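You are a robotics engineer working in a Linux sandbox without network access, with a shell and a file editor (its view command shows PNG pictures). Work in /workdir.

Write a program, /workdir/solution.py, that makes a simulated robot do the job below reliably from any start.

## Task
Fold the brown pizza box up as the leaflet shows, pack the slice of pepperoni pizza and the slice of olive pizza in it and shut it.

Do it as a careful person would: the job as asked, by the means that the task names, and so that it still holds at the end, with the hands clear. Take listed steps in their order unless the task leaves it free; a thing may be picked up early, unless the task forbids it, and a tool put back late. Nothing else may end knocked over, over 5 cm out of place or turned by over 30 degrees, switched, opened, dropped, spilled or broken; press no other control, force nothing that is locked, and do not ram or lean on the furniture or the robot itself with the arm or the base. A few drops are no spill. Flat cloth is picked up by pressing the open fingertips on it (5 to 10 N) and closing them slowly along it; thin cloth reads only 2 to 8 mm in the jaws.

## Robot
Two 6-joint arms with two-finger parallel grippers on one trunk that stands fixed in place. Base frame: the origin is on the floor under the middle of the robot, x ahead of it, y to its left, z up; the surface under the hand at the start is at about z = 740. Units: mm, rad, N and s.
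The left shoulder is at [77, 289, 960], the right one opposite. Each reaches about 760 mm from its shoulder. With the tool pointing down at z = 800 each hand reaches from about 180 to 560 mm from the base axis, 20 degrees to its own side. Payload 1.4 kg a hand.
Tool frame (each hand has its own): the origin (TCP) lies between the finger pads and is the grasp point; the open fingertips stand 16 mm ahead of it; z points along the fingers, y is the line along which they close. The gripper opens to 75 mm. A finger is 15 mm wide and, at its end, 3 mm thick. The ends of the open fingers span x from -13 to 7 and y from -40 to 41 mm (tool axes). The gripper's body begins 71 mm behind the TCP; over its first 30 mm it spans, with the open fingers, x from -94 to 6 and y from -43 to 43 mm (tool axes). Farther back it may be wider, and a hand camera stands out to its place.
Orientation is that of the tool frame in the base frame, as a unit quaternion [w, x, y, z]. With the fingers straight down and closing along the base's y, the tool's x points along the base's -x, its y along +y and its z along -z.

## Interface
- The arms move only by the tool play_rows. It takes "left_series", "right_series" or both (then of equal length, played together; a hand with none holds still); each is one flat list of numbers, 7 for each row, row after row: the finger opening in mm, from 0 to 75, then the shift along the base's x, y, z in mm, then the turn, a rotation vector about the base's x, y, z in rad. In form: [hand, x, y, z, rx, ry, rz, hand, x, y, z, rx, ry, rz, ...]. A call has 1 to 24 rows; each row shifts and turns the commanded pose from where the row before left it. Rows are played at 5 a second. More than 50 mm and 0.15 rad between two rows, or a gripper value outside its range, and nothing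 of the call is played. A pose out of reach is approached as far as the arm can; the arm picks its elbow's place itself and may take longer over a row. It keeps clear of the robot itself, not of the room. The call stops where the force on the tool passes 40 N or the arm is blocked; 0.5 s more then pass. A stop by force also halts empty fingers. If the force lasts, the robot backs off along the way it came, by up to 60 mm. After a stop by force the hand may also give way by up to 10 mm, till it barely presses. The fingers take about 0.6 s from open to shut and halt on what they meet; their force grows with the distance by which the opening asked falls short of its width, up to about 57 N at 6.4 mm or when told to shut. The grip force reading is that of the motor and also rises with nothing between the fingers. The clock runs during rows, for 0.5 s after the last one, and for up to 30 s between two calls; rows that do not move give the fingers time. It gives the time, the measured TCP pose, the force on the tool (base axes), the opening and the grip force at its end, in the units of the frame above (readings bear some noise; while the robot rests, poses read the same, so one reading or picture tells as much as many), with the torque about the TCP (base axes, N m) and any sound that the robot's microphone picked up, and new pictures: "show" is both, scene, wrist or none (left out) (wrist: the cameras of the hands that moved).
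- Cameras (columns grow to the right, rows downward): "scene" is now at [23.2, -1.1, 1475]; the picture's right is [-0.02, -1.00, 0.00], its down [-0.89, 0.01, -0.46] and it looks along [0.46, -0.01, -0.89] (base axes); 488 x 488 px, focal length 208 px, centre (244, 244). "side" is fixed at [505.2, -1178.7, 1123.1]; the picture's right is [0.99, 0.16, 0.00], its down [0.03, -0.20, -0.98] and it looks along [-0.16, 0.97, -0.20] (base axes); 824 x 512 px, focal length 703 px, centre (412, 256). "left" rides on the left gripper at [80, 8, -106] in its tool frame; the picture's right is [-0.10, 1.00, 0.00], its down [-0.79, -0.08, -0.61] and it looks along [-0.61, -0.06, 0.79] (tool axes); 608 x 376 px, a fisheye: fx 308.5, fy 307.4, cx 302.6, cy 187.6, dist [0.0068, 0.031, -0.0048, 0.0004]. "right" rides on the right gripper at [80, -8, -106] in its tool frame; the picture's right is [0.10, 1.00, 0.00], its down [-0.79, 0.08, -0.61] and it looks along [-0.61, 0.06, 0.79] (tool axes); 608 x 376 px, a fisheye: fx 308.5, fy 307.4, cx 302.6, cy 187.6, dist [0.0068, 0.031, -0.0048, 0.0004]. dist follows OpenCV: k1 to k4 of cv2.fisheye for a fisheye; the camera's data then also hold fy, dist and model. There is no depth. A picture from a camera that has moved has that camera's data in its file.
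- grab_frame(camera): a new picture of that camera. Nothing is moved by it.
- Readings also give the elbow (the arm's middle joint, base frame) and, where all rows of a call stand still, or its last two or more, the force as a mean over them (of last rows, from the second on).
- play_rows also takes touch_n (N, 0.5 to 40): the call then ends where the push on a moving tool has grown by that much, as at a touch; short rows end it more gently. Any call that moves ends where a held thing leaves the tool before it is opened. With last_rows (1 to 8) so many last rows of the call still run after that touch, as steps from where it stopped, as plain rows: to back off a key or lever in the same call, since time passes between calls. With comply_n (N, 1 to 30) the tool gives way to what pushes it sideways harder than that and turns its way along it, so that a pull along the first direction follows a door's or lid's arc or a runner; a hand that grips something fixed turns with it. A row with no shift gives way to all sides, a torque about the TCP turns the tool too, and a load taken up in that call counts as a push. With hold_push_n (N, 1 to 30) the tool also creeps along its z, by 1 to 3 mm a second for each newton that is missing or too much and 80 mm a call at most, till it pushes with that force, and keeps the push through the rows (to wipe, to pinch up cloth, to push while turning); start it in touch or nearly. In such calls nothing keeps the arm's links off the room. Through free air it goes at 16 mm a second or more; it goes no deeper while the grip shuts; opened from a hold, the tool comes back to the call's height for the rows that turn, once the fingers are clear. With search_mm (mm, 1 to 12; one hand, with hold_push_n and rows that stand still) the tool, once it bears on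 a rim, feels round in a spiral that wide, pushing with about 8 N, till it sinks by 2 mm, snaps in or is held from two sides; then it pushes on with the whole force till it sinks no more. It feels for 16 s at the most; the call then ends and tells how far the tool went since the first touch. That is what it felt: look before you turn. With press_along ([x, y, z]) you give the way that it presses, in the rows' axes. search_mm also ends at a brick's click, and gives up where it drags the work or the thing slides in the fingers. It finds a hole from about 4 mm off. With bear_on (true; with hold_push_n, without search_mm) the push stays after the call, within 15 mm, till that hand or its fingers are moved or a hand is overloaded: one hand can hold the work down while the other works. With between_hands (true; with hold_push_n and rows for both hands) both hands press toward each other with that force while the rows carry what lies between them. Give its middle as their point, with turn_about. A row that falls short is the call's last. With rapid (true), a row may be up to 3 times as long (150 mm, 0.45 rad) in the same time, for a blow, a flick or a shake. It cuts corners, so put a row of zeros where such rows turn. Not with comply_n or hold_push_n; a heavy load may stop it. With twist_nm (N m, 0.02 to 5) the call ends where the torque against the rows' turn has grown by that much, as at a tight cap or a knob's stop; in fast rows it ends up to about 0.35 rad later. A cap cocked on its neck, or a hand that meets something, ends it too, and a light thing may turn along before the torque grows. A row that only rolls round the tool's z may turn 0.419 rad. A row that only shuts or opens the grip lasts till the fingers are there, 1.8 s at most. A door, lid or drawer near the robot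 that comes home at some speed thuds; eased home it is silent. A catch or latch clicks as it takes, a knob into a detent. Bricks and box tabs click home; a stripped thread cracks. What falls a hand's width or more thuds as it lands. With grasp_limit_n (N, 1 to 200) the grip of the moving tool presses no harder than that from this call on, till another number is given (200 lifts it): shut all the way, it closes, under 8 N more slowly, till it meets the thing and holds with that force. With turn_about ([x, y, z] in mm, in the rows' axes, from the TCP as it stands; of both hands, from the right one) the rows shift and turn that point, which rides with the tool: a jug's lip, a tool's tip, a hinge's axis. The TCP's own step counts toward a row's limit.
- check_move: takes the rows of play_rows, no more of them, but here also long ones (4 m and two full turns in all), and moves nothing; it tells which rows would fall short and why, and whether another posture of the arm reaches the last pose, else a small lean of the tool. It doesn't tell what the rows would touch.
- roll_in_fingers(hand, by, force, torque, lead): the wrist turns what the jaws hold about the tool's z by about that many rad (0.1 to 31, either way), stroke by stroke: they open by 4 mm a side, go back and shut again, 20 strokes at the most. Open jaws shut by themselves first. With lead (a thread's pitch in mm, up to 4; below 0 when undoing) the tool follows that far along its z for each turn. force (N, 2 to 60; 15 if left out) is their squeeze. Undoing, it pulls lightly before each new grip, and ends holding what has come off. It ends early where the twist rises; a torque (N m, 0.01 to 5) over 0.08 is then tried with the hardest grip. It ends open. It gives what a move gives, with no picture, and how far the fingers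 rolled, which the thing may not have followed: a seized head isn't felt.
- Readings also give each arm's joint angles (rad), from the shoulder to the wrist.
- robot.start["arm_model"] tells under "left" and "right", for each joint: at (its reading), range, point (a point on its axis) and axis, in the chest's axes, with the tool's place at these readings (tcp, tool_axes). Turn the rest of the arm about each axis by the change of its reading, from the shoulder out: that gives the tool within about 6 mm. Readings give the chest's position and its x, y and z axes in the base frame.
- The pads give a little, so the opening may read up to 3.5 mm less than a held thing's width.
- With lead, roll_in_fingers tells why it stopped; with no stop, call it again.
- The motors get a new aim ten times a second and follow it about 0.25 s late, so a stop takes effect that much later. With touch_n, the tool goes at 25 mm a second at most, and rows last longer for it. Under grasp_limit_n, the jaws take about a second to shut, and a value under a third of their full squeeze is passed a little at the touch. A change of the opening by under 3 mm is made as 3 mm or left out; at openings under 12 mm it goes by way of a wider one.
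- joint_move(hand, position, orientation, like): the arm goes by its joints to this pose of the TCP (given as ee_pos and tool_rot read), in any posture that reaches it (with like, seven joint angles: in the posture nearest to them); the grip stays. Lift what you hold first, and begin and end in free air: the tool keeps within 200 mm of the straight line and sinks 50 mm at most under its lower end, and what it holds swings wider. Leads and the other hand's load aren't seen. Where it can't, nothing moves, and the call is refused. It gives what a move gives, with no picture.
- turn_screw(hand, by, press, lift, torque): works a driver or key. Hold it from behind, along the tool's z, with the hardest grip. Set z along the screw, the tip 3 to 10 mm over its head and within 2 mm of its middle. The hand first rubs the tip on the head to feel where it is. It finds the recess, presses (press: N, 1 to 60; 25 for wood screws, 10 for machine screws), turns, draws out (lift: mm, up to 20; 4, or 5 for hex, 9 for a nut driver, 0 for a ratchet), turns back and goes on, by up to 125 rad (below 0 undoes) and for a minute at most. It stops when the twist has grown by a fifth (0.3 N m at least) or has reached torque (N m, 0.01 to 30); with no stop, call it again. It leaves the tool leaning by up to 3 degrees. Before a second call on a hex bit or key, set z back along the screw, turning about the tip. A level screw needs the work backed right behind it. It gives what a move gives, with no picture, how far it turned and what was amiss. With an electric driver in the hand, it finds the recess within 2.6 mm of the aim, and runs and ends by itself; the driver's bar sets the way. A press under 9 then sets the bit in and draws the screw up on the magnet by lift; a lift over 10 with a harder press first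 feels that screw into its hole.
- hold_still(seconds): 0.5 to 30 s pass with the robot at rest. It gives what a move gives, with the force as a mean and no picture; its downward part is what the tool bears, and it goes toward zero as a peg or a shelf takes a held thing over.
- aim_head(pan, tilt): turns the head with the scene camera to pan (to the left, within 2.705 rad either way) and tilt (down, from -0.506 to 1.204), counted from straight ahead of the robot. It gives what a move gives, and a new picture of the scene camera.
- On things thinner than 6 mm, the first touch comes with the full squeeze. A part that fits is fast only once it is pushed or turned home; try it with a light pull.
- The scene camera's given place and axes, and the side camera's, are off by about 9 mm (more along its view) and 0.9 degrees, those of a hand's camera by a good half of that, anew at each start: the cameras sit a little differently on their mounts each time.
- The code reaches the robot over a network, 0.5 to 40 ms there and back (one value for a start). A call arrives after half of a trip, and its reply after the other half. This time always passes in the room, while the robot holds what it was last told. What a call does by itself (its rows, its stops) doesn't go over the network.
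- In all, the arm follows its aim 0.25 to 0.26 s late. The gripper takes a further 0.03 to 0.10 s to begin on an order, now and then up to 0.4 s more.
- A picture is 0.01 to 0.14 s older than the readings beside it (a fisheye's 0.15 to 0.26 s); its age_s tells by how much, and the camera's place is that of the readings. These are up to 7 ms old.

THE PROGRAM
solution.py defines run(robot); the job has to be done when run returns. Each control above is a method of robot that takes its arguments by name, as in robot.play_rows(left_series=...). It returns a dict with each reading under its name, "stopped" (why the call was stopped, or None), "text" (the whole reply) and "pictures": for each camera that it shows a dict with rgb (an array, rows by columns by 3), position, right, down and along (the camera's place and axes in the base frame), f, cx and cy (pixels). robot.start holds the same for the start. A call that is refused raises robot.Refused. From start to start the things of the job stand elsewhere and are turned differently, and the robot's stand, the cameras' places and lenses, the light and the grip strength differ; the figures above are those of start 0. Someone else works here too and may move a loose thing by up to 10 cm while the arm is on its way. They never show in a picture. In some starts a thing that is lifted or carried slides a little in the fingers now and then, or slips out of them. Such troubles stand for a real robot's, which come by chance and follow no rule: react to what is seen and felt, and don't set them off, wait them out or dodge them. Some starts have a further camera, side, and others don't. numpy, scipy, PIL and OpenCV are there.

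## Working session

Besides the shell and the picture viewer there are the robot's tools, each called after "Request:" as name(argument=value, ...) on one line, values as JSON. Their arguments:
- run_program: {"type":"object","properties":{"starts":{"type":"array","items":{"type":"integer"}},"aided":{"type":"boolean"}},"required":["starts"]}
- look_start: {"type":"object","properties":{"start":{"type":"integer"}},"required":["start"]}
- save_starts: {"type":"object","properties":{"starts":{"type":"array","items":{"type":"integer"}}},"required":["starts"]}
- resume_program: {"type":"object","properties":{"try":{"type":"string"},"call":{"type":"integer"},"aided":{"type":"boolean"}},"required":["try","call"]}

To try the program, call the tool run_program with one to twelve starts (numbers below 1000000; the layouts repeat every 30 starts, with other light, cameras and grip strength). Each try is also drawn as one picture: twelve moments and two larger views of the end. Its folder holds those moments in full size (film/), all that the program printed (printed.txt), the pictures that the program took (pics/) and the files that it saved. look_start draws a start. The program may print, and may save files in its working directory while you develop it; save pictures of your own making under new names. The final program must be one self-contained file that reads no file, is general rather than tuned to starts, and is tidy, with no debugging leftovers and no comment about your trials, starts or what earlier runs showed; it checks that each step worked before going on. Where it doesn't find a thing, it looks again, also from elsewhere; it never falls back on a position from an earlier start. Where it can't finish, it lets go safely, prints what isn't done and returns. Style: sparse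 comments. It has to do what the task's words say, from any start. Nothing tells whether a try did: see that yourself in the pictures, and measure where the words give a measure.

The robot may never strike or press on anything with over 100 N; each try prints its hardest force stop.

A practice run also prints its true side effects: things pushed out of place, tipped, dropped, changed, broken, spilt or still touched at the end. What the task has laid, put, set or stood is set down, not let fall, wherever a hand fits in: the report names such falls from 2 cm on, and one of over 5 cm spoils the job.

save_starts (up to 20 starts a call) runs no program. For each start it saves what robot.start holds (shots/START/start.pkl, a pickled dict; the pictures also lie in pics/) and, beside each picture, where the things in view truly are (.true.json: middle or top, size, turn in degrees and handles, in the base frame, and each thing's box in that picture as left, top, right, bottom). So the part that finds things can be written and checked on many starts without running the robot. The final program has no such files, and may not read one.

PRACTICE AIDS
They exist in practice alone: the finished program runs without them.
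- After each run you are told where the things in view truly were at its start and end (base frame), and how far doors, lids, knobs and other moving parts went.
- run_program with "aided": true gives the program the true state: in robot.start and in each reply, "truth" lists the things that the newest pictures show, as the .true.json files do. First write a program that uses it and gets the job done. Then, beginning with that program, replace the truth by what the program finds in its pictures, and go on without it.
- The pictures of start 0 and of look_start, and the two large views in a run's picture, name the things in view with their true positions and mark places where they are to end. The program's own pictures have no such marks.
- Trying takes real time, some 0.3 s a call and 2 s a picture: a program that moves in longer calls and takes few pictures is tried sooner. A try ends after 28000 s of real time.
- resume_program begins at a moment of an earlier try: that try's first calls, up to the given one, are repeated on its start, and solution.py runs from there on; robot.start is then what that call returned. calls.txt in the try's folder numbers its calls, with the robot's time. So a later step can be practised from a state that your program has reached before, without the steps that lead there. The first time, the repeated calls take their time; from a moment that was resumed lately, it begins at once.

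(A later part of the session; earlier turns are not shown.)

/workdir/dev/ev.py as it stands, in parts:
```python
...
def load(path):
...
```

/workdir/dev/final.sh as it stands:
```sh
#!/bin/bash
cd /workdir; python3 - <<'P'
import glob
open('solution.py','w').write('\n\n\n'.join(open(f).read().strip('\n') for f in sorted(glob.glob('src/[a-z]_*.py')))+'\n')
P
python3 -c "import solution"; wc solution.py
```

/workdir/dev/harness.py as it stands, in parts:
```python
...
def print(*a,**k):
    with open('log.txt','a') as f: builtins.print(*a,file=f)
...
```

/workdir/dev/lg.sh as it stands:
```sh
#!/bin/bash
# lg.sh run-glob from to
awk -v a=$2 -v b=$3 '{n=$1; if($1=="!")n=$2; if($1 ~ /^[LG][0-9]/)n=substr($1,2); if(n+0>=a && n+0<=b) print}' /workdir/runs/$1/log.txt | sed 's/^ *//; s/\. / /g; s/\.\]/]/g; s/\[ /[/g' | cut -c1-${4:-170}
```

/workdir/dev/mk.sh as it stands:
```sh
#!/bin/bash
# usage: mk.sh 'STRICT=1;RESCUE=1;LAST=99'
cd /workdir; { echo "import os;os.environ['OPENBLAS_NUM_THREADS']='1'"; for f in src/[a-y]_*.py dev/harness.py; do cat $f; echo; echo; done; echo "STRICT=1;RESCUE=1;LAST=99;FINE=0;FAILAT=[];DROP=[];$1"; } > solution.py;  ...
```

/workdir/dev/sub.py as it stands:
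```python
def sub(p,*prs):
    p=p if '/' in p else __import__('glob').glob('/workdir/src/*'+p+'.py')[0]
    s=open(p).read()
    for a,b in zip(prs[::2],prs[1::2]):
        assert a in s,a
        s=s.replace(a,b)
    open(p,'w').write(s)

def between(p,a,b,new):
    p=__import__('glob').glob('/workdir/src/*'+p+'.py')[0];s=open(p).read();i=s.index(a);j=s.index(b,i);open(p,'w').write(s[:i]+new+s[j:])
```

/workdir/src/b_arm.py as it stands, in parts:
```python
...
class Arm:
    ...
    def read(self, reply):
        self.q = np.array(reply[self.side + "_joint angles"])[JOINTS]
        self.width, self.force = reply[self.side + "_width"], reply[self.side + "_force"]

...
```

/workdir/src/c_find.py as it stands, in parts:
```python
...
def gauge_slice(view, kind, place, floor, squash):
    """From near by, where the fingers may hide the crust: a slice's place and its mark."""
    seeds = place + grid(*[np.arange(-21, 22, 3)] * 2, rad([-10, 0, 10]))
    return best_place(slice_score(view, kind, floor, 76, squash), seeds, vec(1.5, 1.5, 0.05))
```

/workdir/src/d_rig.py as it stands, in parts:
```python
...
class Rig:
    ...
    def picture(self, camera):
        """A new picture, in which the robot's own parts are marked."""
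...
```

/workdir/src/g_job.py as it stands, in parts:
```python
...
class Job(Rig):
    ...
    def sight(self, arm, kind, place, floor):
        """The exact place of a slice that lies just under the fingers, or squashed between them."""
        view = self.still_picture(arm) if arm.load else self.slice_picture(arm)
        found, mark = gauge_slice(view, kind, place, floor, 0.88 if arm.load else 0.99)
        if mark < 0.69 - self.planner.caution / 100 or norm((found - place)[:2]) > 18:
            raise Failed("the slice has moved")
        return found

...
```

Request:
run_program(starts=[211,220,229,233], aided=true)

```text
start 211: the program ran to its end; ended at 844 s after 604 calls; force stops 0; side effects: none; picture: runs/116_start211/film.png
truly, at the start (base frame, mm): brown pizza box middle [390.0, 182.0, 741.0], turned 36.0 degrees; slice of pepperoni pizza middle [536.0, -94.0, 761.0], turned 62.0 degrees; brown pizza box inside top [389.0, 183.0, 743.0], turned 36.0 degrees; slice of olive pizza middle [505.0, -196.0, 761.0], turned -116.0 degrees; brown pizza box left side middle [300.0, 117.0, 741.0], turned to 0.0 degrees (shut 90.0, open 0.0); brown pizza box left back ear middle [233.0, 211.0, 741.0], turned to 0.0 degrees (shut 90.0, open 0.0); brown pizza box left front ear middle [368.0, 22.0, 741.0], turned to -0.0 degrees (shut 90.0, open 0.0); brown pizza box back wall middle [322.0, 276.0, 741.0], turned to -0.0 degrees (shut 90.0, open 0.0); brown pizza box front wall middle [457.0, 88.0, 741.0], turned to -0.0 degrees (shut 90.0, open 0.0); brown pizza box wall top middle [473.0, 65.0, 741.0], turned to -0.0 degrees (shut 90.0, open 0.0); brown pizza box inner wall middle [489.0, 43.0, 741.0], turned to -0.0 degrees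 (shut 90.0, open 0.0); brown pizza box right side middle [480.0, 246.0, 741.0], turned to 0.0 degrees (shut 90.0, open 0.0); brown pizza box left lid wing middle [174.0, 309.0, 741.0], turned to 0.0 degrees (shut 90.0, open 0.0); brown pizza box right back ear middle [412.0, 340.0, 741.0], turned to 0.0 degrees (shut 90.0, open 0.0); brown pizza box lid middle [258.0, 366.0, 741.0], turned to -0.0 degrees (shut 90.0, open 0.0); brown pizza box right front ear middle [548.0, 151.0, 741.0], turned to -0.0 degrees (shut 90.0, open 0.0)
truly, at the end (base frame, mm): brown pizza box middle [390.0, 182.0, 741.0], turned 36.0 degrees; slice of pepperoni pizza middle [553.0, -97.0, 761.0], turned 65.0 degrees; brown pizza box inside top [389.0, 183.0, 743.0], turned 36.0 degrees; slice of olive pizza middle [512.0, -188.0, 761.0], turned -119.0 degrees; wooden serving board middle [521.0, -145.0, 746.0], turned 162.0 degrees; brown pizza box lid flap middle [196.0, 452.0, 741.0], turned to 0.0 degrees (shut 90.0, open 0.0); brown pizza box inner wall middle [489.0, 43.0, 741.0], turned to -0.0 degrees (shut 90.0, open 0.0); brown pizza box lid middle [258.0, 366.0, 741.0], turned to -0.0 degrees (shut 90.0, open 0.0); brown pizza box right lid wing middle [338.0, 427.0, 741.0], turned to 0.0 degrees (shut 90.0, open 0.0); brown pizza box wall top middle [473.0, 65.0, 741.0], turned to -0.0 degrees (shut 90.0, open 0.0); brown pizza box left front ear middle [368.0, 22.0, 741.0], turned to -0.0 degrees (shut 90.0, open 0.0); brown pizza box left lid wing middle [174.0, 309.0, 741.0], turned to 0.0 degrees (shut 90.0, open 0.0); brown pizza box front wall middle [457.0, 88.0, 741.0], turned to -0.0 degrees (shut 90.0, open 0.0); brown pizza box back wall middle [322.0, 276.0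, 741.0], turned to -0.0 degrees (shut 90.0, open 0.0); brown pizza box right back ear middle [412.0, 340.0, 741.0], turned to 0.0 degrees (shut 90.0, open 0.0); brown pizza box left back ear middle [233.0, 211.0, 741.0], turned to 0.0 degrees (shut 90.0, open 0.0)
truly, parts that move: brown pizza box left side turns from 90 (shut) to 0 (open) degrees: 0 at the start, 0 to 0 on the way, 0 at the end; brown pizza box left back ear turns from 90 (shut) to 0 (open) degrees: 0 at the start, 0 to 0 on the way, 0 at the end; brown pizza box left front ear turns from 90 (shut) to 0 (open) degrees: -0 at the start, -0 to -0 on the way, -0 at the end; brown pizza box back wall turns from 90 (shut) to 0 (open) degrees: -0 at the start, -0 to -0 on the way, -0 at the end; brown pizza box front wall turns from 90 (shut) to 0 (open) degrees: -0 at the start, -0 to -0 on the way, -0 at the end; brown pizza box wall top turns from 90 (shut) to 0 (open) degrees: -0 at the start, -0 to -0 on the way, -0 at the end; brown pizza box inner wall turns from 90 (shut) to 0 (open) degrees: -0 at the start, -0 to -0 on the way, -0 at the end; brown pizza box right side turns from 90 (shut) to 0 (open) degrees: 0 at the start, 0 to 0 on the way, 0 at the end

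start 220: the program ran to its end; ended at 777 s after 546 calls; force stops 0; side effects: none; picture: runs/116_start220/film.png
truly, at the start (base frame, mm): brown pizza box middle [375.0, 157.0, 741.0], turned -15.0 degrees; slice of pepperoni pizza middle [563.0, -224.0, 761.0], turned -75.0 degrees; brown pizza box inside top [375.0, 159.0, 743.0], turned -15.0 degrees; slice of olive pizza middle [517.0, -128.0, 761.0], turned 107.0 degrees; brown pizza box left side middle [268.0, 187.0, 741.0], turned to 0.0 degrees (shut 90.0, open 0.0); brown pizza box front wall middle [344.0, 46.0, 741.0], turned to -0.0 degrees (shut 90.0, open 0.0); brown pizza box left front ear middle [237.0, 73.0, 741.0], turned to -0.0 degrees (shut 90.0, open 0.0); brown pizza box wall top middle [336.0, 19.0, 741.0], turned to -0.0 degrees (shut 90.0, open 0.0); brown pizza box inner wall middle [329.0, -7.0, 741.0], turned to 0.0 degrees (shut 90.0, open 0.0); brown pizza box right side middle [481.0, 128.0, 741.0], turned to 0.0 degrees (shut 90.0, open 0.0); brown pizza box left back ear middle [299.0, 298.0, 741.0], turned to 0.0 degrees (shut 90.0, open 0.0); brown pizza box back wall middle [405.0, 269.0, 741.0], turned to -0.0 degrees (shut 90.0, open 0.0); brown pizza box right front ear middle [450.0, 14.0, 741.0], turned to -0.0 degrees (shut 90.0, open 0.0); brown pizza box right back ear middle [512.0, 239.0, 741.0], turned to 0.0 degrees (shut 90.0, open 0.0); brown pizza box lid middle [435.0, 375.0, 741.0], turned to 0.0 degrees (shut 90.0, open 0.0); brown pizza box left lid wing middle [339.0, 405.0, 741.0], turned to 0.0 degrees (shut 90.0, open 0.0)
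truly, at the end (base frame, mm): brown pizza box middle [375.0, 157.0, 741.0], turned -15.0 degrees; slice of pepperoni pizza middle [555.0, -223.0, 761.0], turned -80.0 degrees; brown pizza box inside top [375.0, 159.0, 743.0], turned -15.0 degrees; slice of olive pizza middle [502.0, -111.0, 761.0], turned 105.0 degrees; wooden serving board middle [540.0, -176.0, 746.0], turned 25.0 degrees; brown pizza box right front ear middle [450.0, 14.0, 741.0], turned to -0.0 degrees (shut 90.0, open 0.0); brown pizza box inner wall middle [329.0, -7.0, 741.0], turned to 0.0 degrees (shut 90.0, open 0.0); brown pizza box wall top middle [336.0, 19.0, 741.0], turned to -0.0 degrees (shut 90.0, open 0.0); brown pizza box front wall middle [344.0, 46.0, 741.0], turned to -0.0 degrees (shut 90.0, open 0.0); brown pizza box right side middle [481.0, 128.0, 741.0], turned to 0.0 degrees (shut 90.0, open 0.0); brown pizza box left lid wing middle [339.0, 405.0, 741.0], turned to 0.0 degrees (shut 90.0, open 0.0); brown pizza box left back ear middle [299.0, 298.0, 741.0], turned to 0.0 degrees (shut 90.0, open 0.0); brown pizza box lid middle [435.0, 375.0, 741.0], turned to 0.0 degrees (shut 90.0, open 0.0); brown pizza box lid flap middle [463.0, 477.0, 741.0], turned to 0.0 degrees (shut 90.0, open 0.0); brown pizza box left front ear middle [237.0, 73.0, 741.0], turned to -0.0 degrees (shut 90.0, open 0.0); brown pizza box back wall middle [405.0, 269.0, 741.0], turned to -0.0 degrees (shut 90.0, open 0.0)
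truly, parts that move: brown pizza box left side turns from 90 (shut) to 0 (open) degrees: 0 at the start, 0 to 0 on the way, 0 at the end; brown pizza box front wall turns from 90 (shut) to 0 (open) degrees: -0 at the start, -0 to -0 on the way, -0 at the end; brown pizza box left front ear turns from 90 (shut) to 0 (open) degrees: -0 at the start, -0 to -0 on the way, -0 at the end; brown pizza box wall top turns from 90 (shut) to 0 (open) degrees: -0 at the start, -0 to -0 on the way, -0 at the end; brown pizza box inner wall turns from 90 (shut) to 0 (open) degrees: 0 at the start, 0 to 0 on the way, 0 at the end; brown pizza box right side turns from 90 (shut) to 0 (open) degrees: 0 at the start, 0 to 0 on the way, 0 at the end; brown pizza box left back ear turns from 90 (shut) to 0 (open) degrees: 0 at the start, 0 to 0 on the way, 0 at the end; brown pizza box back wall turns from 90 (shut) to 0 (open) degrees: -0 at the start, -0 to -0 on the way, -0 at the end

start 229: the program ran to its end; ended at 791 s after 550 calls; force stops 0; side effects: none; picture: runs/116_start229/film.png
truly, at the start (base frame, mm): brown pizza box middle [492.0, 319.0, 741.0], turned -15.0 degrees; slice of pepperoni pizza middle [543.0, -137.0, 761.0], turned -62.0 degrees; brown pizza box inside top [493.0, 320.0, 743.0], turned -15.0 degrees; slice of olive pizza middle [477.0, -53.0, 761.0], turned 120.0 degrees; brown pizza box left lid wing middle [455.0, 567.0, 741.0], turned to 0.0 degrees (shut 90.0, open 0.0); brown pizza box left back ear middle [416.0, 459.0, 741.0], turned to 0.0 degrees (shut 90.0, open 0.0); brown pizza box left side middle [385.0, 348.0, 741.0], turned to 0.0 degrees (shut 90.0, open 0.0); brown pizza box lid middle [552.0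, 537.0, 741.0], turned to 0.0 degrees (shut 90.0, open 0.0); brown pizza box back wall middle [523.0, 431.0, 741.0], turned to -0.0 degrees (shut 90.0, open 0.0); brown pizza box lid flap middle [580.0, 639.0, 741.0], turned to 0.0 degrees (shut 90.0, open 0.0); brown pizza box left front ear middle [355.0, 235.0, 741.0], turned to -0.0 degrees (shut 90.0, open 0.0); brown pizza box right lid wing middle [650.0, 514.0, 741.0], turned to 0.0 degrees (shut 90.0, open 0.0); wooden serving board middle [510.0, -95.0, 746.0], turned 38.0 degrees
truly, at the end (base frame, mm): brown pizza box middle [492.0, 319.0, 741.0], turned -15.0 degrees; slice of pepperoni pizza middle [536.0, -142.0, 761.0], turned -66.0 degrees; brown pizza box inside top [493.0, 320.0, 743.0], turned -15.0 degrees; slice of olive pizza middle [478.0, -58.0, 761.0], turned 116.0 degrees; wooden serving board middle [510.0, -95.0, 746.0], turned 38.0 degrees; brown pizza box inner wall middle [448.0, 155.0, 741.0], turned to 0.0 degrees (shut 90.0, open 0.0); brown pizza box wall top middle [455.0, 181.0, 741.0], turned to -0.0 degrees (shut 90.0, open 0.0); brown pizza box right front ear middle [568.0, 176.0, 741.0], turned to -0.0 degrees (shut 90.0, open 0.0); brown pizza box front wall middle [462.0, 207.0, 741.0], turned to -0.0 degrees (shut 90.0, open 0.0); brown pizza box left back ear middle [416.0, 459.0, 741.0], turned to 0.0 degrees (shut 90.0, open 0.0); brown pizza box left side middle [385.0, 348.0, 741.0], turned to 0.0 degrees (shut 90.0, open 0.0); brown pizza box left front ear middle [355.0, 235.0, 741.0], turned to -0.0 degrees (shut 90.0, open 0.0); brown pizza box left lid wing middle [455.0, 567.0, 741.0], turned to 0.0 degrees (shut 90.0, open 0.0); brown pizza box back wall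 middle [523.0, 431.0, 741.0], turned to -0.0 degrees (shut 90.0, open 0.0); brown pizza box right side middle [599.0, 290.0, 741.0], turned to 0.0 degrees (shut 90.0, open 0.0); brown pizza box lid middle [552.0, 537.0, 741.0], turned to 0.0 degrees (shut 90.0, open 0.0)
truly, parts that move: brown pizza box left lid wing turns from 90 (shut) to 0 (open) degrees: 0 at the start, 0 to 0 on the way, 0 at the end; brown pizza box left back ear turns from 90 (shut) to 0 (open) degrees: 0 at the start, 0 to 0 on the way, 0 at the end; brown pizza box left side turns from 90 (shut) to 0 (open) degrees: 0 at the start, 0 to 0 on the way, 0 at the end; brown pizza box lid turns from 90 (shut) to 0 (open) degrees: 0 at the start, 0 to 0 on the way, 0 at the end; brown pizza box back wall turns from 90 (shut) to 0 (open) degrees: -0 at the start, -0 to -0 on the way, -0 at the end; brown pizza box lid flap turns from 90 (shut) to 0 (open) degrees: 0 at the start, 0 to 0 on the way, 0 at the end; brown pizza box left front ear turns from 90 (shut) to 0 (open) degrees: -0 at the start, -0 to -0 on the way, -0 at the end; brown pizza box right lid wing turns from 90 (shut) to 0 (open) degrees: 0 at the start, 0 to 0 on the way, 0 at the end

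start 233: the program ran to its end; ended at 849 s after 621 calls; force stops 0; side effects: none; picture: runs/116_start233/film.png
truly, at the start (base frame, mm): brown pizza box middle [307.0, 163.0, 741.0], turned -5.0 degrees; slice of pepperoni pizza middle [392.0, -207.0, 761.0], turned -150.0 degrees; brown pizza box inside top [307.0, 165.0, 743.0], turned -5.0 degrees; slice of olive pizza middle [474.0, -137.0, 761.0], turned 32.0 degrees; brown pizza box left side middle [196.0, 172.0, 741.0], turned to 0.0 degrees (shut 90.0, open 0.0); brown pizza box back wall middle [316.0, 279.0, 741.0], turned to -0.0 degrees (shut 90.0, open 0.0); brown pizza box front wall middle [297.0, 48.0, 741.0], turned to -0.0 degrees (shut 90.0, open 0.0); brown pizza box left back ear middle [206.0, 287.0, 741.0], turned to 0.0 degrees (shut 90.0, open 0.0); brown pizza box right side middle [417.0, 154.0, 741.0], turned to 0.0 degrees (shut 90.0, open 0.0); brown pizza box left front ear middle [187.0, 55.0, 741.0], turned to -0.0 degrees (shut 90.0, open 0.0); brown pizza box wall top middle [295.0, 21.0, 741.0], turned to -0.0 degrees (shut 90.0, open 0.0); brown pizza box right back ear middle [426.0, 269.0, 741.0], turned to 0.0 degrees (shut 90.0, open 0.0); brown pizza box inner wall middle [293.0, -6.0, 741.0], turned to 0.0 degrees (shut 90.0, open 0.0); brown pizza box right front ear middle [407.0, 37.0, 741.0], turned to -0.0 degrees (shut 90.0, open 0.0); brown pizza box lid middle [325.0, 389.0, 741.0], turned to 0.0 degrees (shut 90.0, open 0.0); brown pizza box left lid wing middle [225.0, 400.0, 741.0], turned to 0.0 degrees (shut 90.0, open 0.0)
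truly, at the end (base frame, mm): brown pizza box middle [307.0, 163.0, 741.0], turned -5.0 degrees; slice of pepperoni pizza middle [401.0, -201.0, 761.0], turned -135.0 degrees; brown pizza box inside top [307.0, 165.0, 743.0], turned -5.0 degrees; slice of olive pizza middle [480.0, -129.0, 761.0], turned 26.0 degrees; wooden serving board middle [433.0, -172.0, 746.0], turned -50.0 degrees; brown pizza box right front ear middle [407.0, 37.0, 741.0], turned to -0.0 degrees (shut 90.0, open 0.0); brown pizza box inner wall middle [293.0, -6.0, 741.0], turned to 0.0 degrees (shut 90.0, open 0.0); brown pizza box wall top middle [295.0, 21.0, 741.0], turned to -0.0 degrees (shut 90.0, open 0.0); brown pizza box front wall middle [297.0, 48.0, 741.0], turned to -0.0 degrees (shut 90.0, open 0.0); brown pizza box left lid wing middle [225.0, 400.0, 741.0], turned to 0.0 degrees (shut 90.0, open 0.0); brown pizza box lid flap middle [334.0, 494.0, 741.0], turned to 0.0 degrees (shut 90.0, open 0.0); brown pizza box lid middle [325.0, 389.0, 741.0], turned to 0.0 degrees (shut 90.0, open 0.0); brown pizza box right side middle [417.0, 154.0, 741.0], turned to 0.0 degrees (shut 90.0, open 0.0); brown pizza box left back ear middle [206.0, 287.0, 741.0], turned to 0.0 degrees (shut 90.0, open 0.0); brown pizza box right lid wing middle [426.0, 384.0, 741.0], turned to 0.0 degrees (shut 90.0, open 0.0); brown pizza box back wall middle [316.0, 279.0, 741.0], turned to -0.0 degrees (shut 90.0, open 0.0)
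truly, parts that move: brown pizza box left side turns from 90 (shut) to 0 (open) degrees: 0 at the start, 0 to 0 on the way, 0 at the end; brown pizza box back wall turns from 90 (shut) to 0 (open) degrees: -0 at the start, -0 to -0 on the way, -0 at the end; brown pizza box front wall turns from 90 (shut) to 0 (open) degrees: -0 at the start, -0 to -0 on the way, -0 at the end; brown pizza box left back ear turns from 90 (shut) to 0 (open) degrees: 0 at the start, 0 to 0 on the way, 0 at the end; brown pizza box right side turns from 90 (shut) to 0 (open) degrees: 0 at the start, 0 to 0 on the way, 0 at the end; brown pizza box left front ear turns from 90 (shut) to 0 (open) degrees: -0 at the start, -0 to -0 on the way, -0 at the end; brown pizza box wall top turns from 90 (shut) to 0 (open) degrees: -0 at the start, -0 to -0 on the way, -0 at the end; brown pizza box right back ear turns from 90 (shut) to 0 (open) degrees: 0 at the start, 0 to 0 on the way, 0 at the end
```

```bash
cd /workdir; for r in runs/116*; do echo $r; grep "^T\|^V\|^END\|FAILED" $r/log.txt | sed 's/np.float64//g' | cut -c1-260; grep -c "held thing" $r/log.txt; done
```

```text
runs/116_start211
T p ((0.0), (16.0), (-4.0))  40/6.0t0 40/6.2t1 FAIL 41/3.7t0 40/3.4t1 41/5.3t0 41/3.7t1 40/4.9t0 FAIL 40/4.1t1
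T o ((180.0), (8.0), (0.0))  44/4.2t1 44/6.3t0 46/5.4t1 45/2.9t1 44/5.2t1 46/4.0t0 44/5.1t1 43/5.6t1 44/5.5t0 44/3.8t0
1
runs/116_start220
T p ((180.0), (16.0), (0.0))  43/7.2t1 48/2.6t1 46/3.4t1 47/2.4t1 46/4.0t1 45/4.2t1 44/6.1t1 44/3.6t1 45/3.5t1 FAIL
T o ((0.0), (8.0), (0.0))  42/3.5t0 40/4.6t1 41/3.6t1 38/5.4t1 42/2.6t1 39/5.9t1 41/4.4t1 41/4.6t1 39/5.6t1 41/1.7t1
0
runs/116_start229
T p ((180.0), (16.0), (0.0))  48/2.5t1 46/3.0t1 46/2.9t1 45/3.2t1 46/2.4t0 44/4.7t1 47/2.5t1 47/3.2t0 46/3.5t1 47/2.9t1
T o ((0.0), (8.0), (0.0))  39/3.3t0 38/5.0t0 37/6.3t0 41/2.1t0 42/3.2t0 40/3.6t0 41/3.7t0 39/3.5t0 35/6.7t1 37/4.4t1
0
runs/116_start233
T p ((0.0), (8.0), (0.0))  41/5.0t0 43/2.8t0 42/4.7t0 43/3.2t0 42/3.7t0 43/2.9t0 44/2.9t0 40/5.6t0 43/3.0t0 42/3.4t0
T o ((0.0), (8.0), (0.0))  FAIL 41/2.8t0 FAIL FAIL FAIL 40/3.5t1 FAIL 39/2.6t1 40/3.1t1 FAIL
0
```

```bash
cd /workdir && grep -h "sq0.88" runs/116_start233/log.txt | tail -11; grep -h "sq0.88" runs/116_start220/log.txt | sed -n 9,10p;  grep -h "sq0.88" runs/116_start211/log.txt | sed -n 1,10p; grep -h -B9 -A2 "held thing" runs/116*/log.txt | cut -c1-110; n=$(grep "sq0.88" runs/116_start233/log.txt | tail -1 | sed 's/ *G\([0-9]*\).*/\1/'); dev/lg.sh 116_start233 $((n-10)) $((n+8)) 110
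```

```text
  G266 pepperoni 0.86 sq0.88 floor 30 moved [ 0.9 -1.9 -1.3] err [-4.1 -2.  -1. ] 31.0 0
  G299 olive 0.62 sq0.88 floor 31 moved [-0.2 -1.4 -1. ] err [-1.6 -3.1 -0.2] 30.0 1
  G331 olive 0.80 sq0.88 floor 32 moved [-0.2 -1.4 -0.6] err [-0.7 -4.3 -0.6] 32.0 1
  G355 olive 0.64 sq0.88 floor 31 moved [-0.3  1.9 -0.6] err [-3.2 -2.  -0.6] 28.0 1
  G394 olive 0.68 sq0.88 floor 30 moved [-0.6 -0.2 -1.1] err [-2.1 -2.6 -0.5] 29.0 1
  G430 olive 0.63 sq0.88 floor 32 moved [ 0.6 -0.9 -0.3] err [-1.9 -3.3 -0.3] 31.0 1
  G472 olive 0.72 sq0.88 floor 32 moved [-0.7 -0.5 -1.5] err [-2.2 -2.7  0.2] 31.0 1
  G499 olive 0.65 sq0.88 floor 33 moved [ 0.3  0.7 -0.1] err [-0.8 -4.6 -1.2] 33.0 0
  G542 olive 0.71 sq0.88 floor 30 moved [0.6 3.4 0.2] err [-1.7 -2.8  0.1] 28.0 1
  G568 olive 0.77 sq0.88 floor 31 moved [ 0.  -0.5  0.5] err [-0.8 -4.8  0.7] 32.0 1
  G597 olive 0.68 sq0.88 floor 31 moved [ 0.4  1.  -0.6] err [-1.2 -3.8 -0.7] 31.0 1
  G253 pepperoni 0.85 sq0.88 floor 33 moved [0.  2.2 0.8] err [6.2 2.  0.2] 35.0 1
  G272 pepperoni 0.85 sq0.88 floor 32 moved [ 0.6 -6.1  0.9] err [ 0.1 -0.1 -0. ] 30.0 6
  G83 pepperoni 0.86 sq0.88 floor 32 moved [-0.1 -2.2  0.5] err [ 1.9 -0.1  0.3] 33.0 1
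  G106 pepperoni 0.84 sq0.88 floor 34 moved [-1.   0.2 -1.5] err [-0.5  0.1 -0.7] 33.0 0
  G131 pepperoni 0.77 sq0.88 floor 36 moved [-1.5 14.  -1.4] err [-10.6   4.4  -0.6] 25.0 1
  G169 pepperoni 0.86 sq0.88 floor 31 moved [-0.2 -1.6 -1. ] err [ 1.3  0.4 -0.6] 32.0 0
  G194 pepperoni 0.87 sq0.88 floor 32 moved [-0.5  0.9 -0.8] err [ 0.9  1.1 -0.5] 32.0 0
  G217 pepperoni 0.85 sq0.88 floor 32 moved [-0.  -2.8  0.2] err [ 2.2 -0.2 -0.3] 34.0 0
  G238 pepperoni 0.88 sq0.88 floor 33 moved [-0.4  1.9  0. ] err [-1.7 -0.1 -0.1] 31.0 1
  G264 pepperoni 0.87 sq0.88 floor 28 moved [-0.5 -0.4 -0.3] err [ 1.9  0.5 -0.3] 30.0 1
  G289 pepperoni 0.84 sq0.88 floor 30 moved [-0.4  7.9  0.6] err [-6.9  2.2 -0.8] 24.0 1
  G329 pepperoni 0.88 sq0.88 floor 32 moved [-0.7  3.3 -0.1] err [-1.4  1.6 -0.6] 31.0 0
  G116 pepperoni 0.93 sq0.99 floor 12 moved [ 1.3 -2.4  0.1] err [-0.  -0.4 -0.9] 12.0 0
    117 take:2517 r[ -47. -299. 30.] lag[ 3.1 -1.4 4.3] w64.8 g0.0 F[-1. 0. 1.] |  390 182 741 36.0 0
    118 take:2517 r[ -44. -299. 32.] lag[ 0.5 -0.8 2.1] w64.8 g0.1 F[-3. 1. 0.] |  390 182 741 36.0 0
    119 take:2517 r[ -43. -299. 35.] lag[ 0.1 -0.7 -0.3] w64.8 g0.0 F[-3. 1. 1.] |  390 182 741 36.0 0
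    120 sight:2473 r[ -43. -299. 35.] lag[ 0.1 -0.7 -0.3] w64.8 g0.1 F[-2. 1. -0.] |  390 182 741 36.0 0
  G121 pepperoni 0.92 sq0.99 floor 12 moved [1.3 0.9 1.5] err [-0.3  1.2  0.6] 12.0 0
    122 take:2521 r[ -41. -300. 19.] lag[-2. 0.5 -3.2] w64.8 g0.1 F[-0. 1. 0.] |  390 182 741 36.0 0
    123 take:2521 r[ -42. -300. 17.] lag[-1.4 -0. -1. ] w64.8 g0.1 F[-1. 0. 2.] |  390 182 741 36.0 0
    124 nip:1224 r[ -43. -300. 14.] lag[-0.7 -0.2 -0. ] w43.0 g2.0 F[0. 0. 0.] |  390 182 741 36.0 0
! 125 stopped in row 6 (right hand): the held thing left the tool; the commanded pose is now the measured one
    125 nip:1224 r[ -41. -301. 26.] lag[-2.8 1.4 -6.2] w38.9 g4.8 F[ 0. -0. -2.] |  390 182 741 36.0 0
    128 nip:1224 l[ 46. 330. 231.] lag[3. 1.4 0.5] w75.0 g0.1 F[ 1. -0. 1.] r[ -42. -301. 27.] lag[-1.1 1.1 -6
587 sight:2473 r[190 -277 33] lag[-1.2 0.6 -0.4] w65.4 g0.1 F[2 1 -1] |  307 163 741 -5.0 0
G588 olive 0.85 sq0.99 floor 12 moved [-0.1  1.8 -0.4] err [-1.5 -5.2 -1 ] 12.0 0
589 take:2521 r[190 -276 11] lag[-2.6 0.5 2.9] w65.4 g0.1 F[0 1 1] |  307 163 741 -5.0 0
590 take:2521 r[186 -279 10] lag[2.7 3.9 4.3] w65.4 g0.0 F[3 1 -1] |  307 163 741 -5.0 0
591 take:2521 r[191 -275 15] lag[-2.5 0 -0.8] w65.4 g0.0 F[0 -0 -1] |  307 163 741 -5.0 0
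592 take:2521 r[190 -275 14] lag[-1.3 0.1 -0.1] w65.4 g0.1 F[2 1 -1] |  307 163 741 -5.0 0
593 nip:1224 r[189 -276 11] lag[-0.6 0.5 1.9] w37.0 g6.0 F[-1 -1 1] |  307 163 741 -5.0 0
594 nip:1224 r[189 -276 18] lag[-1 0.3 0.7] w37.0 g5.9 F[0 -0 -2] |  307 163 741 -5.0 0
595 check_hold:2481 r[188 -276 32] lag[-0.4 0.6 2.5] w37.0 g6.0 F[1 1 0] |  307 163 741 -5.0 0
596 sight:2473 r[188 -276 32] lag[-0.1 0.7 2.5] w37.0 g5.2 F[0 -0 -1] |  307 163 741 -5.0 0
G597 olive 0.68 sq0.88 floor 31 moved [0.4  1  -0.6] err [-1.2 -3.8 -0.7] 31.0 1
598 nip:1224 r[188 -276 32] lag[-0.1 0.7 2.5] w37.0 g5.6 F[0 0 -1] |  307 163 741 -5.0 0
599 lay:2539 r[187 -276 19] lag[0.7 1.1 4.7] w37.0 g5.9 F[0 -0 -1] |  307 163 741 -5.0 0
600 lay:2539 r[192 -274 24] lag[-3.9 -1.1 -0.8] w37.0 g5.6 F[-0 -1 -2] |  307 163 741 -5.0 0
601 lay:2539 r[188 -276 22] lag[-0.2 0.7 1.7] w37.0 g6.1 F[1 1 -1] |  307 163 741 -5.0 0
602 lay:2541 r[190 -274 12] lag[-2.3 -1.3 3.8] w37.0 g5.6 F[-0 -1 0] |  307 163 741 -5.0 0
603 lay:2544 r[190 -275 12] lag[-2.7 -0.5 3.8] w49.0 g0.1 F[-0 -0 1] |  307 163 741 -5.0 0
604 let_go:2677 r[191 -276 85] lag[-3.1 0.3 1.8] w49.0 g0.0 F[1 1 -0] |  307 163 741 -5.0 0
605 travel:1232 r[184 -272 79] lag[-2 0.6 2 ] w69.9 g0.1 F[2 1 -1] |  307 163 741 -5.0 0
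```

```bash
cd /workdir && python3 - <<'P'
import sys;sys.path.insert(0,'dev')
from sub import *
sub('job','''        found, mark = gauge_slice(view, kind, place, floor, 0.88 if arm.load else 0.99)
''','''        fits = [gauge_slice(view, kind, place, floor, squash)
                for squash in ((0.9, 0.83) if arm.load else (0.99,))]
        found, mark = max(fits, key=lambda fit: fit[1])
''')
P
cat > /tmp/t.py <<'P'
exec(open('/workdir/dev/ev.py').read())
for n in (299,355,430,499,597):
    job,v,rec=load(f'116:233:{n}');v=job.picture(rec['cam']);k,p,f=rec['gauge']
    print(n,[round(float(gauge_slice(v,k,p,f,s)[1]),2) for s in (.9,.88,.83,.8)])
P
python3 /tmp/t.py; export OMP_NUM_THREADS=1; dev/final.sh; python3 dev/lint.py; dev/mk.sh 'STRICT=0;RESCUE=0'; (python3 dev/dry.py 2 | tail -3) & (python3 dev/dry.py 19 | tail -3); wait; cat src/f_plan.py | sed -n '/def choose/,$p'
```

```text
299 [0.57, 0.62, 0.74, 0.79]
355 [0.59, 0.64, 0.74, 0.77]
430 [0.59, 0.63, 0.73, 0.78]
499 [0.6, 0.66, 0.77, 0.8]
597 [0.61, 0.67, 0.77, 0.81]
  2761  14916 125491 solution.py
attrs never read []
{100: 0, 105: 0, 110: 0, 115: 0, 120: 0}
2 ok 517 4503 [1, 3, 4, 5, 6, 11, 'r180/16/4', 'rake', 'r0/24/-4'] 32
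19 ok 565 4700 [1, 2, 3, 4, 6, 7, 10, 11, 13, 14, 'r0/8/4', 14, 'r180/24/0', 15] 42
    def choose(self, roles, walls=None, enough=-7, teams=None, moving=None):
        """The worth, arms and ways of a step, and the carry (or None) that has to come first."""
        rig, here = self.rig, self.rig.box.place
        teams = teams or [(rig.left, rig.right)[:len(roles)], (rig.right, rig.left)[:len(roles)]]
        keys = [stacked(ways) for ways in roles]
        costs = [np.array([way.cost for way in ways]) for ways in roles]
        costs = [cost - cost.min() + rig.random.random(len(cost)) * self.caution / 3
                 for cost in costs]
        frames = panel_frames(None, rig.box.folds)
        resting = [name for name in frames if moving not in carried_by(name)]
        cards = card_blocks({name: frames[name] for name in resting})
        best, hopeful = (-np.inf, None, None, None), []

        def consider(places, tolls):
            nonlocal best
            for arms in teams:
                found, bound = [], -tolls
                for arm, key, cost in zip(arms, keys, costs):
                    if bound.max() > best[0]:
                        found.append(self.margins(arm, key, places, cards))
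                        bound = np.minimum(bound, (worth(found[-1][0]) - cost).max(1) - tolls)
                for i in np.argsort(-bound)[:10]:
                    if bound[i] <= best[0]:
                        break
                    hopeful.append(places[i])
                    if len(roles) == 1:
                        value, picks = bound[i], [(worth(found[0][0][i]) - costs[0]).argmax()]
                    else:
                        value, picks = self.pair(arms, keys, costs,
                                                 [[v[i] for v in f] for f in found])
                        value -= tolls[i]
                    if value > best[0]:
                        carry = self.carry(places[i], walls) if tolls[i] else None
                        if carry or not tolls[i]:
                            best = value, arms, [ways[k] for ways, k in zip(roles, picks)], carry

        def search(places, spread):
            spread = vec(*spread, 0.09 * bool(walls))
            places = places + rig.random.uniform(-1, 1, places.shape) * spread
            places = places[self.footing(places) > 0]
            tolls = 5 + norm((places - here) * vec(1, 1, 150), axis=1) / 40
            for part in np.array_split(np.argsort(tolls), len(places) // 60 + 1):
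                if len(part) and enough / 2 - tolls[part[0]] > best[0]:
                    consider(places[part], tolls[part])

        consider(here[None], np.zeros(1))
        overhang = max(0, 80 + (here - rig.edge[0]) @ rig.edge[1])
        best = best[0] - overhang, *best[1:]
        if best[0] < enough and walls is not None:
            middle = here[2] * (abs(here[2]) > 1)
            turns = rad(np.arange(-60, 61, 10)) + middle if walls else [here[2]]
            search(grid(np.arange(280, 560, 20), np.arange(-200, 420, 25), turns), (10, 12))
            if best[0] < 2 * enough - 8 and hopeful:
                search(np.resize(hopeful, (400, 3)), (15, 20))
        return best

    def rate(self, arm, ways, place):
        """The worth of each way at one place, and its joint angles."""
        margin, q, _ = self.margins(arm, stacked(ways), place[None])
        return worth(margin[0]) - [way.cost for way in ways], q[0]

    def carry(self, goal, walls):
        """An arm, a grip on a wall and a row of places that slide the box to a goal."""
        here, share = self.rig.box.place, np.linspace(0, 1, 9)[:, None]
        bows = np.r_[np.zeros((1, 3)), self.rig.random.normal(0, 1, (30, 3)) * vec(40, 40, 0.15)]
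        bows = bows[np.argsort(norm(bows * vec(1, 1, 150), axis=1))]
        paths = here + (goal - here) * share + bows[:, None] * np.sin(np.pi * share)
        room = self.footing(paths)
        ways = Pincher.ways(walls) if walls else Dragger.ways()
        keys, cost = stacked(ways), np.array([way.cost for way in ways])
        for path in paths[(room >= min(room[0, 0], 0) - 2).all(1)][:2]:
            marks = np.array([worth(self.margins(arm, keys, path[::2])[0].min(0)) - cost
                              for arm in self.rig.arms.values()])
            side, way = np.unravel_index(marks.argmax(), marks.shape)
            if marks.max() > -25:
                return list(self.rig.arms.values())[side], ways[way], path
        return None
```

```bash
cd /workdir && ls && cat dev/final.sh && wc -l solution.py src/*.py
```

```text
dev
exp
old
pics
runs
shots
solution.py
src
start0
#!/bin/bash
cd /workdir; python3 - <<'P'
import glob
open('solution.py','w').write('\n\n\n'.join(open(f).read().strip('\n') for f in sorted(glob.glob('src/[a-z]_*.py')))+'\n')
P
python3 -c "import solution"; wc solution.py
  2914 solution.py
   287 src/a_geo.py
   155 src/b_arm.py
   196 src/c_find.py
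   406 src/c_track.py
   217 src/d_rig.py
   434 src/e_moves.py
   152 src/f_plan.py
   888 src/g_job.py
    10 src/z_run.py
  5659 total
```

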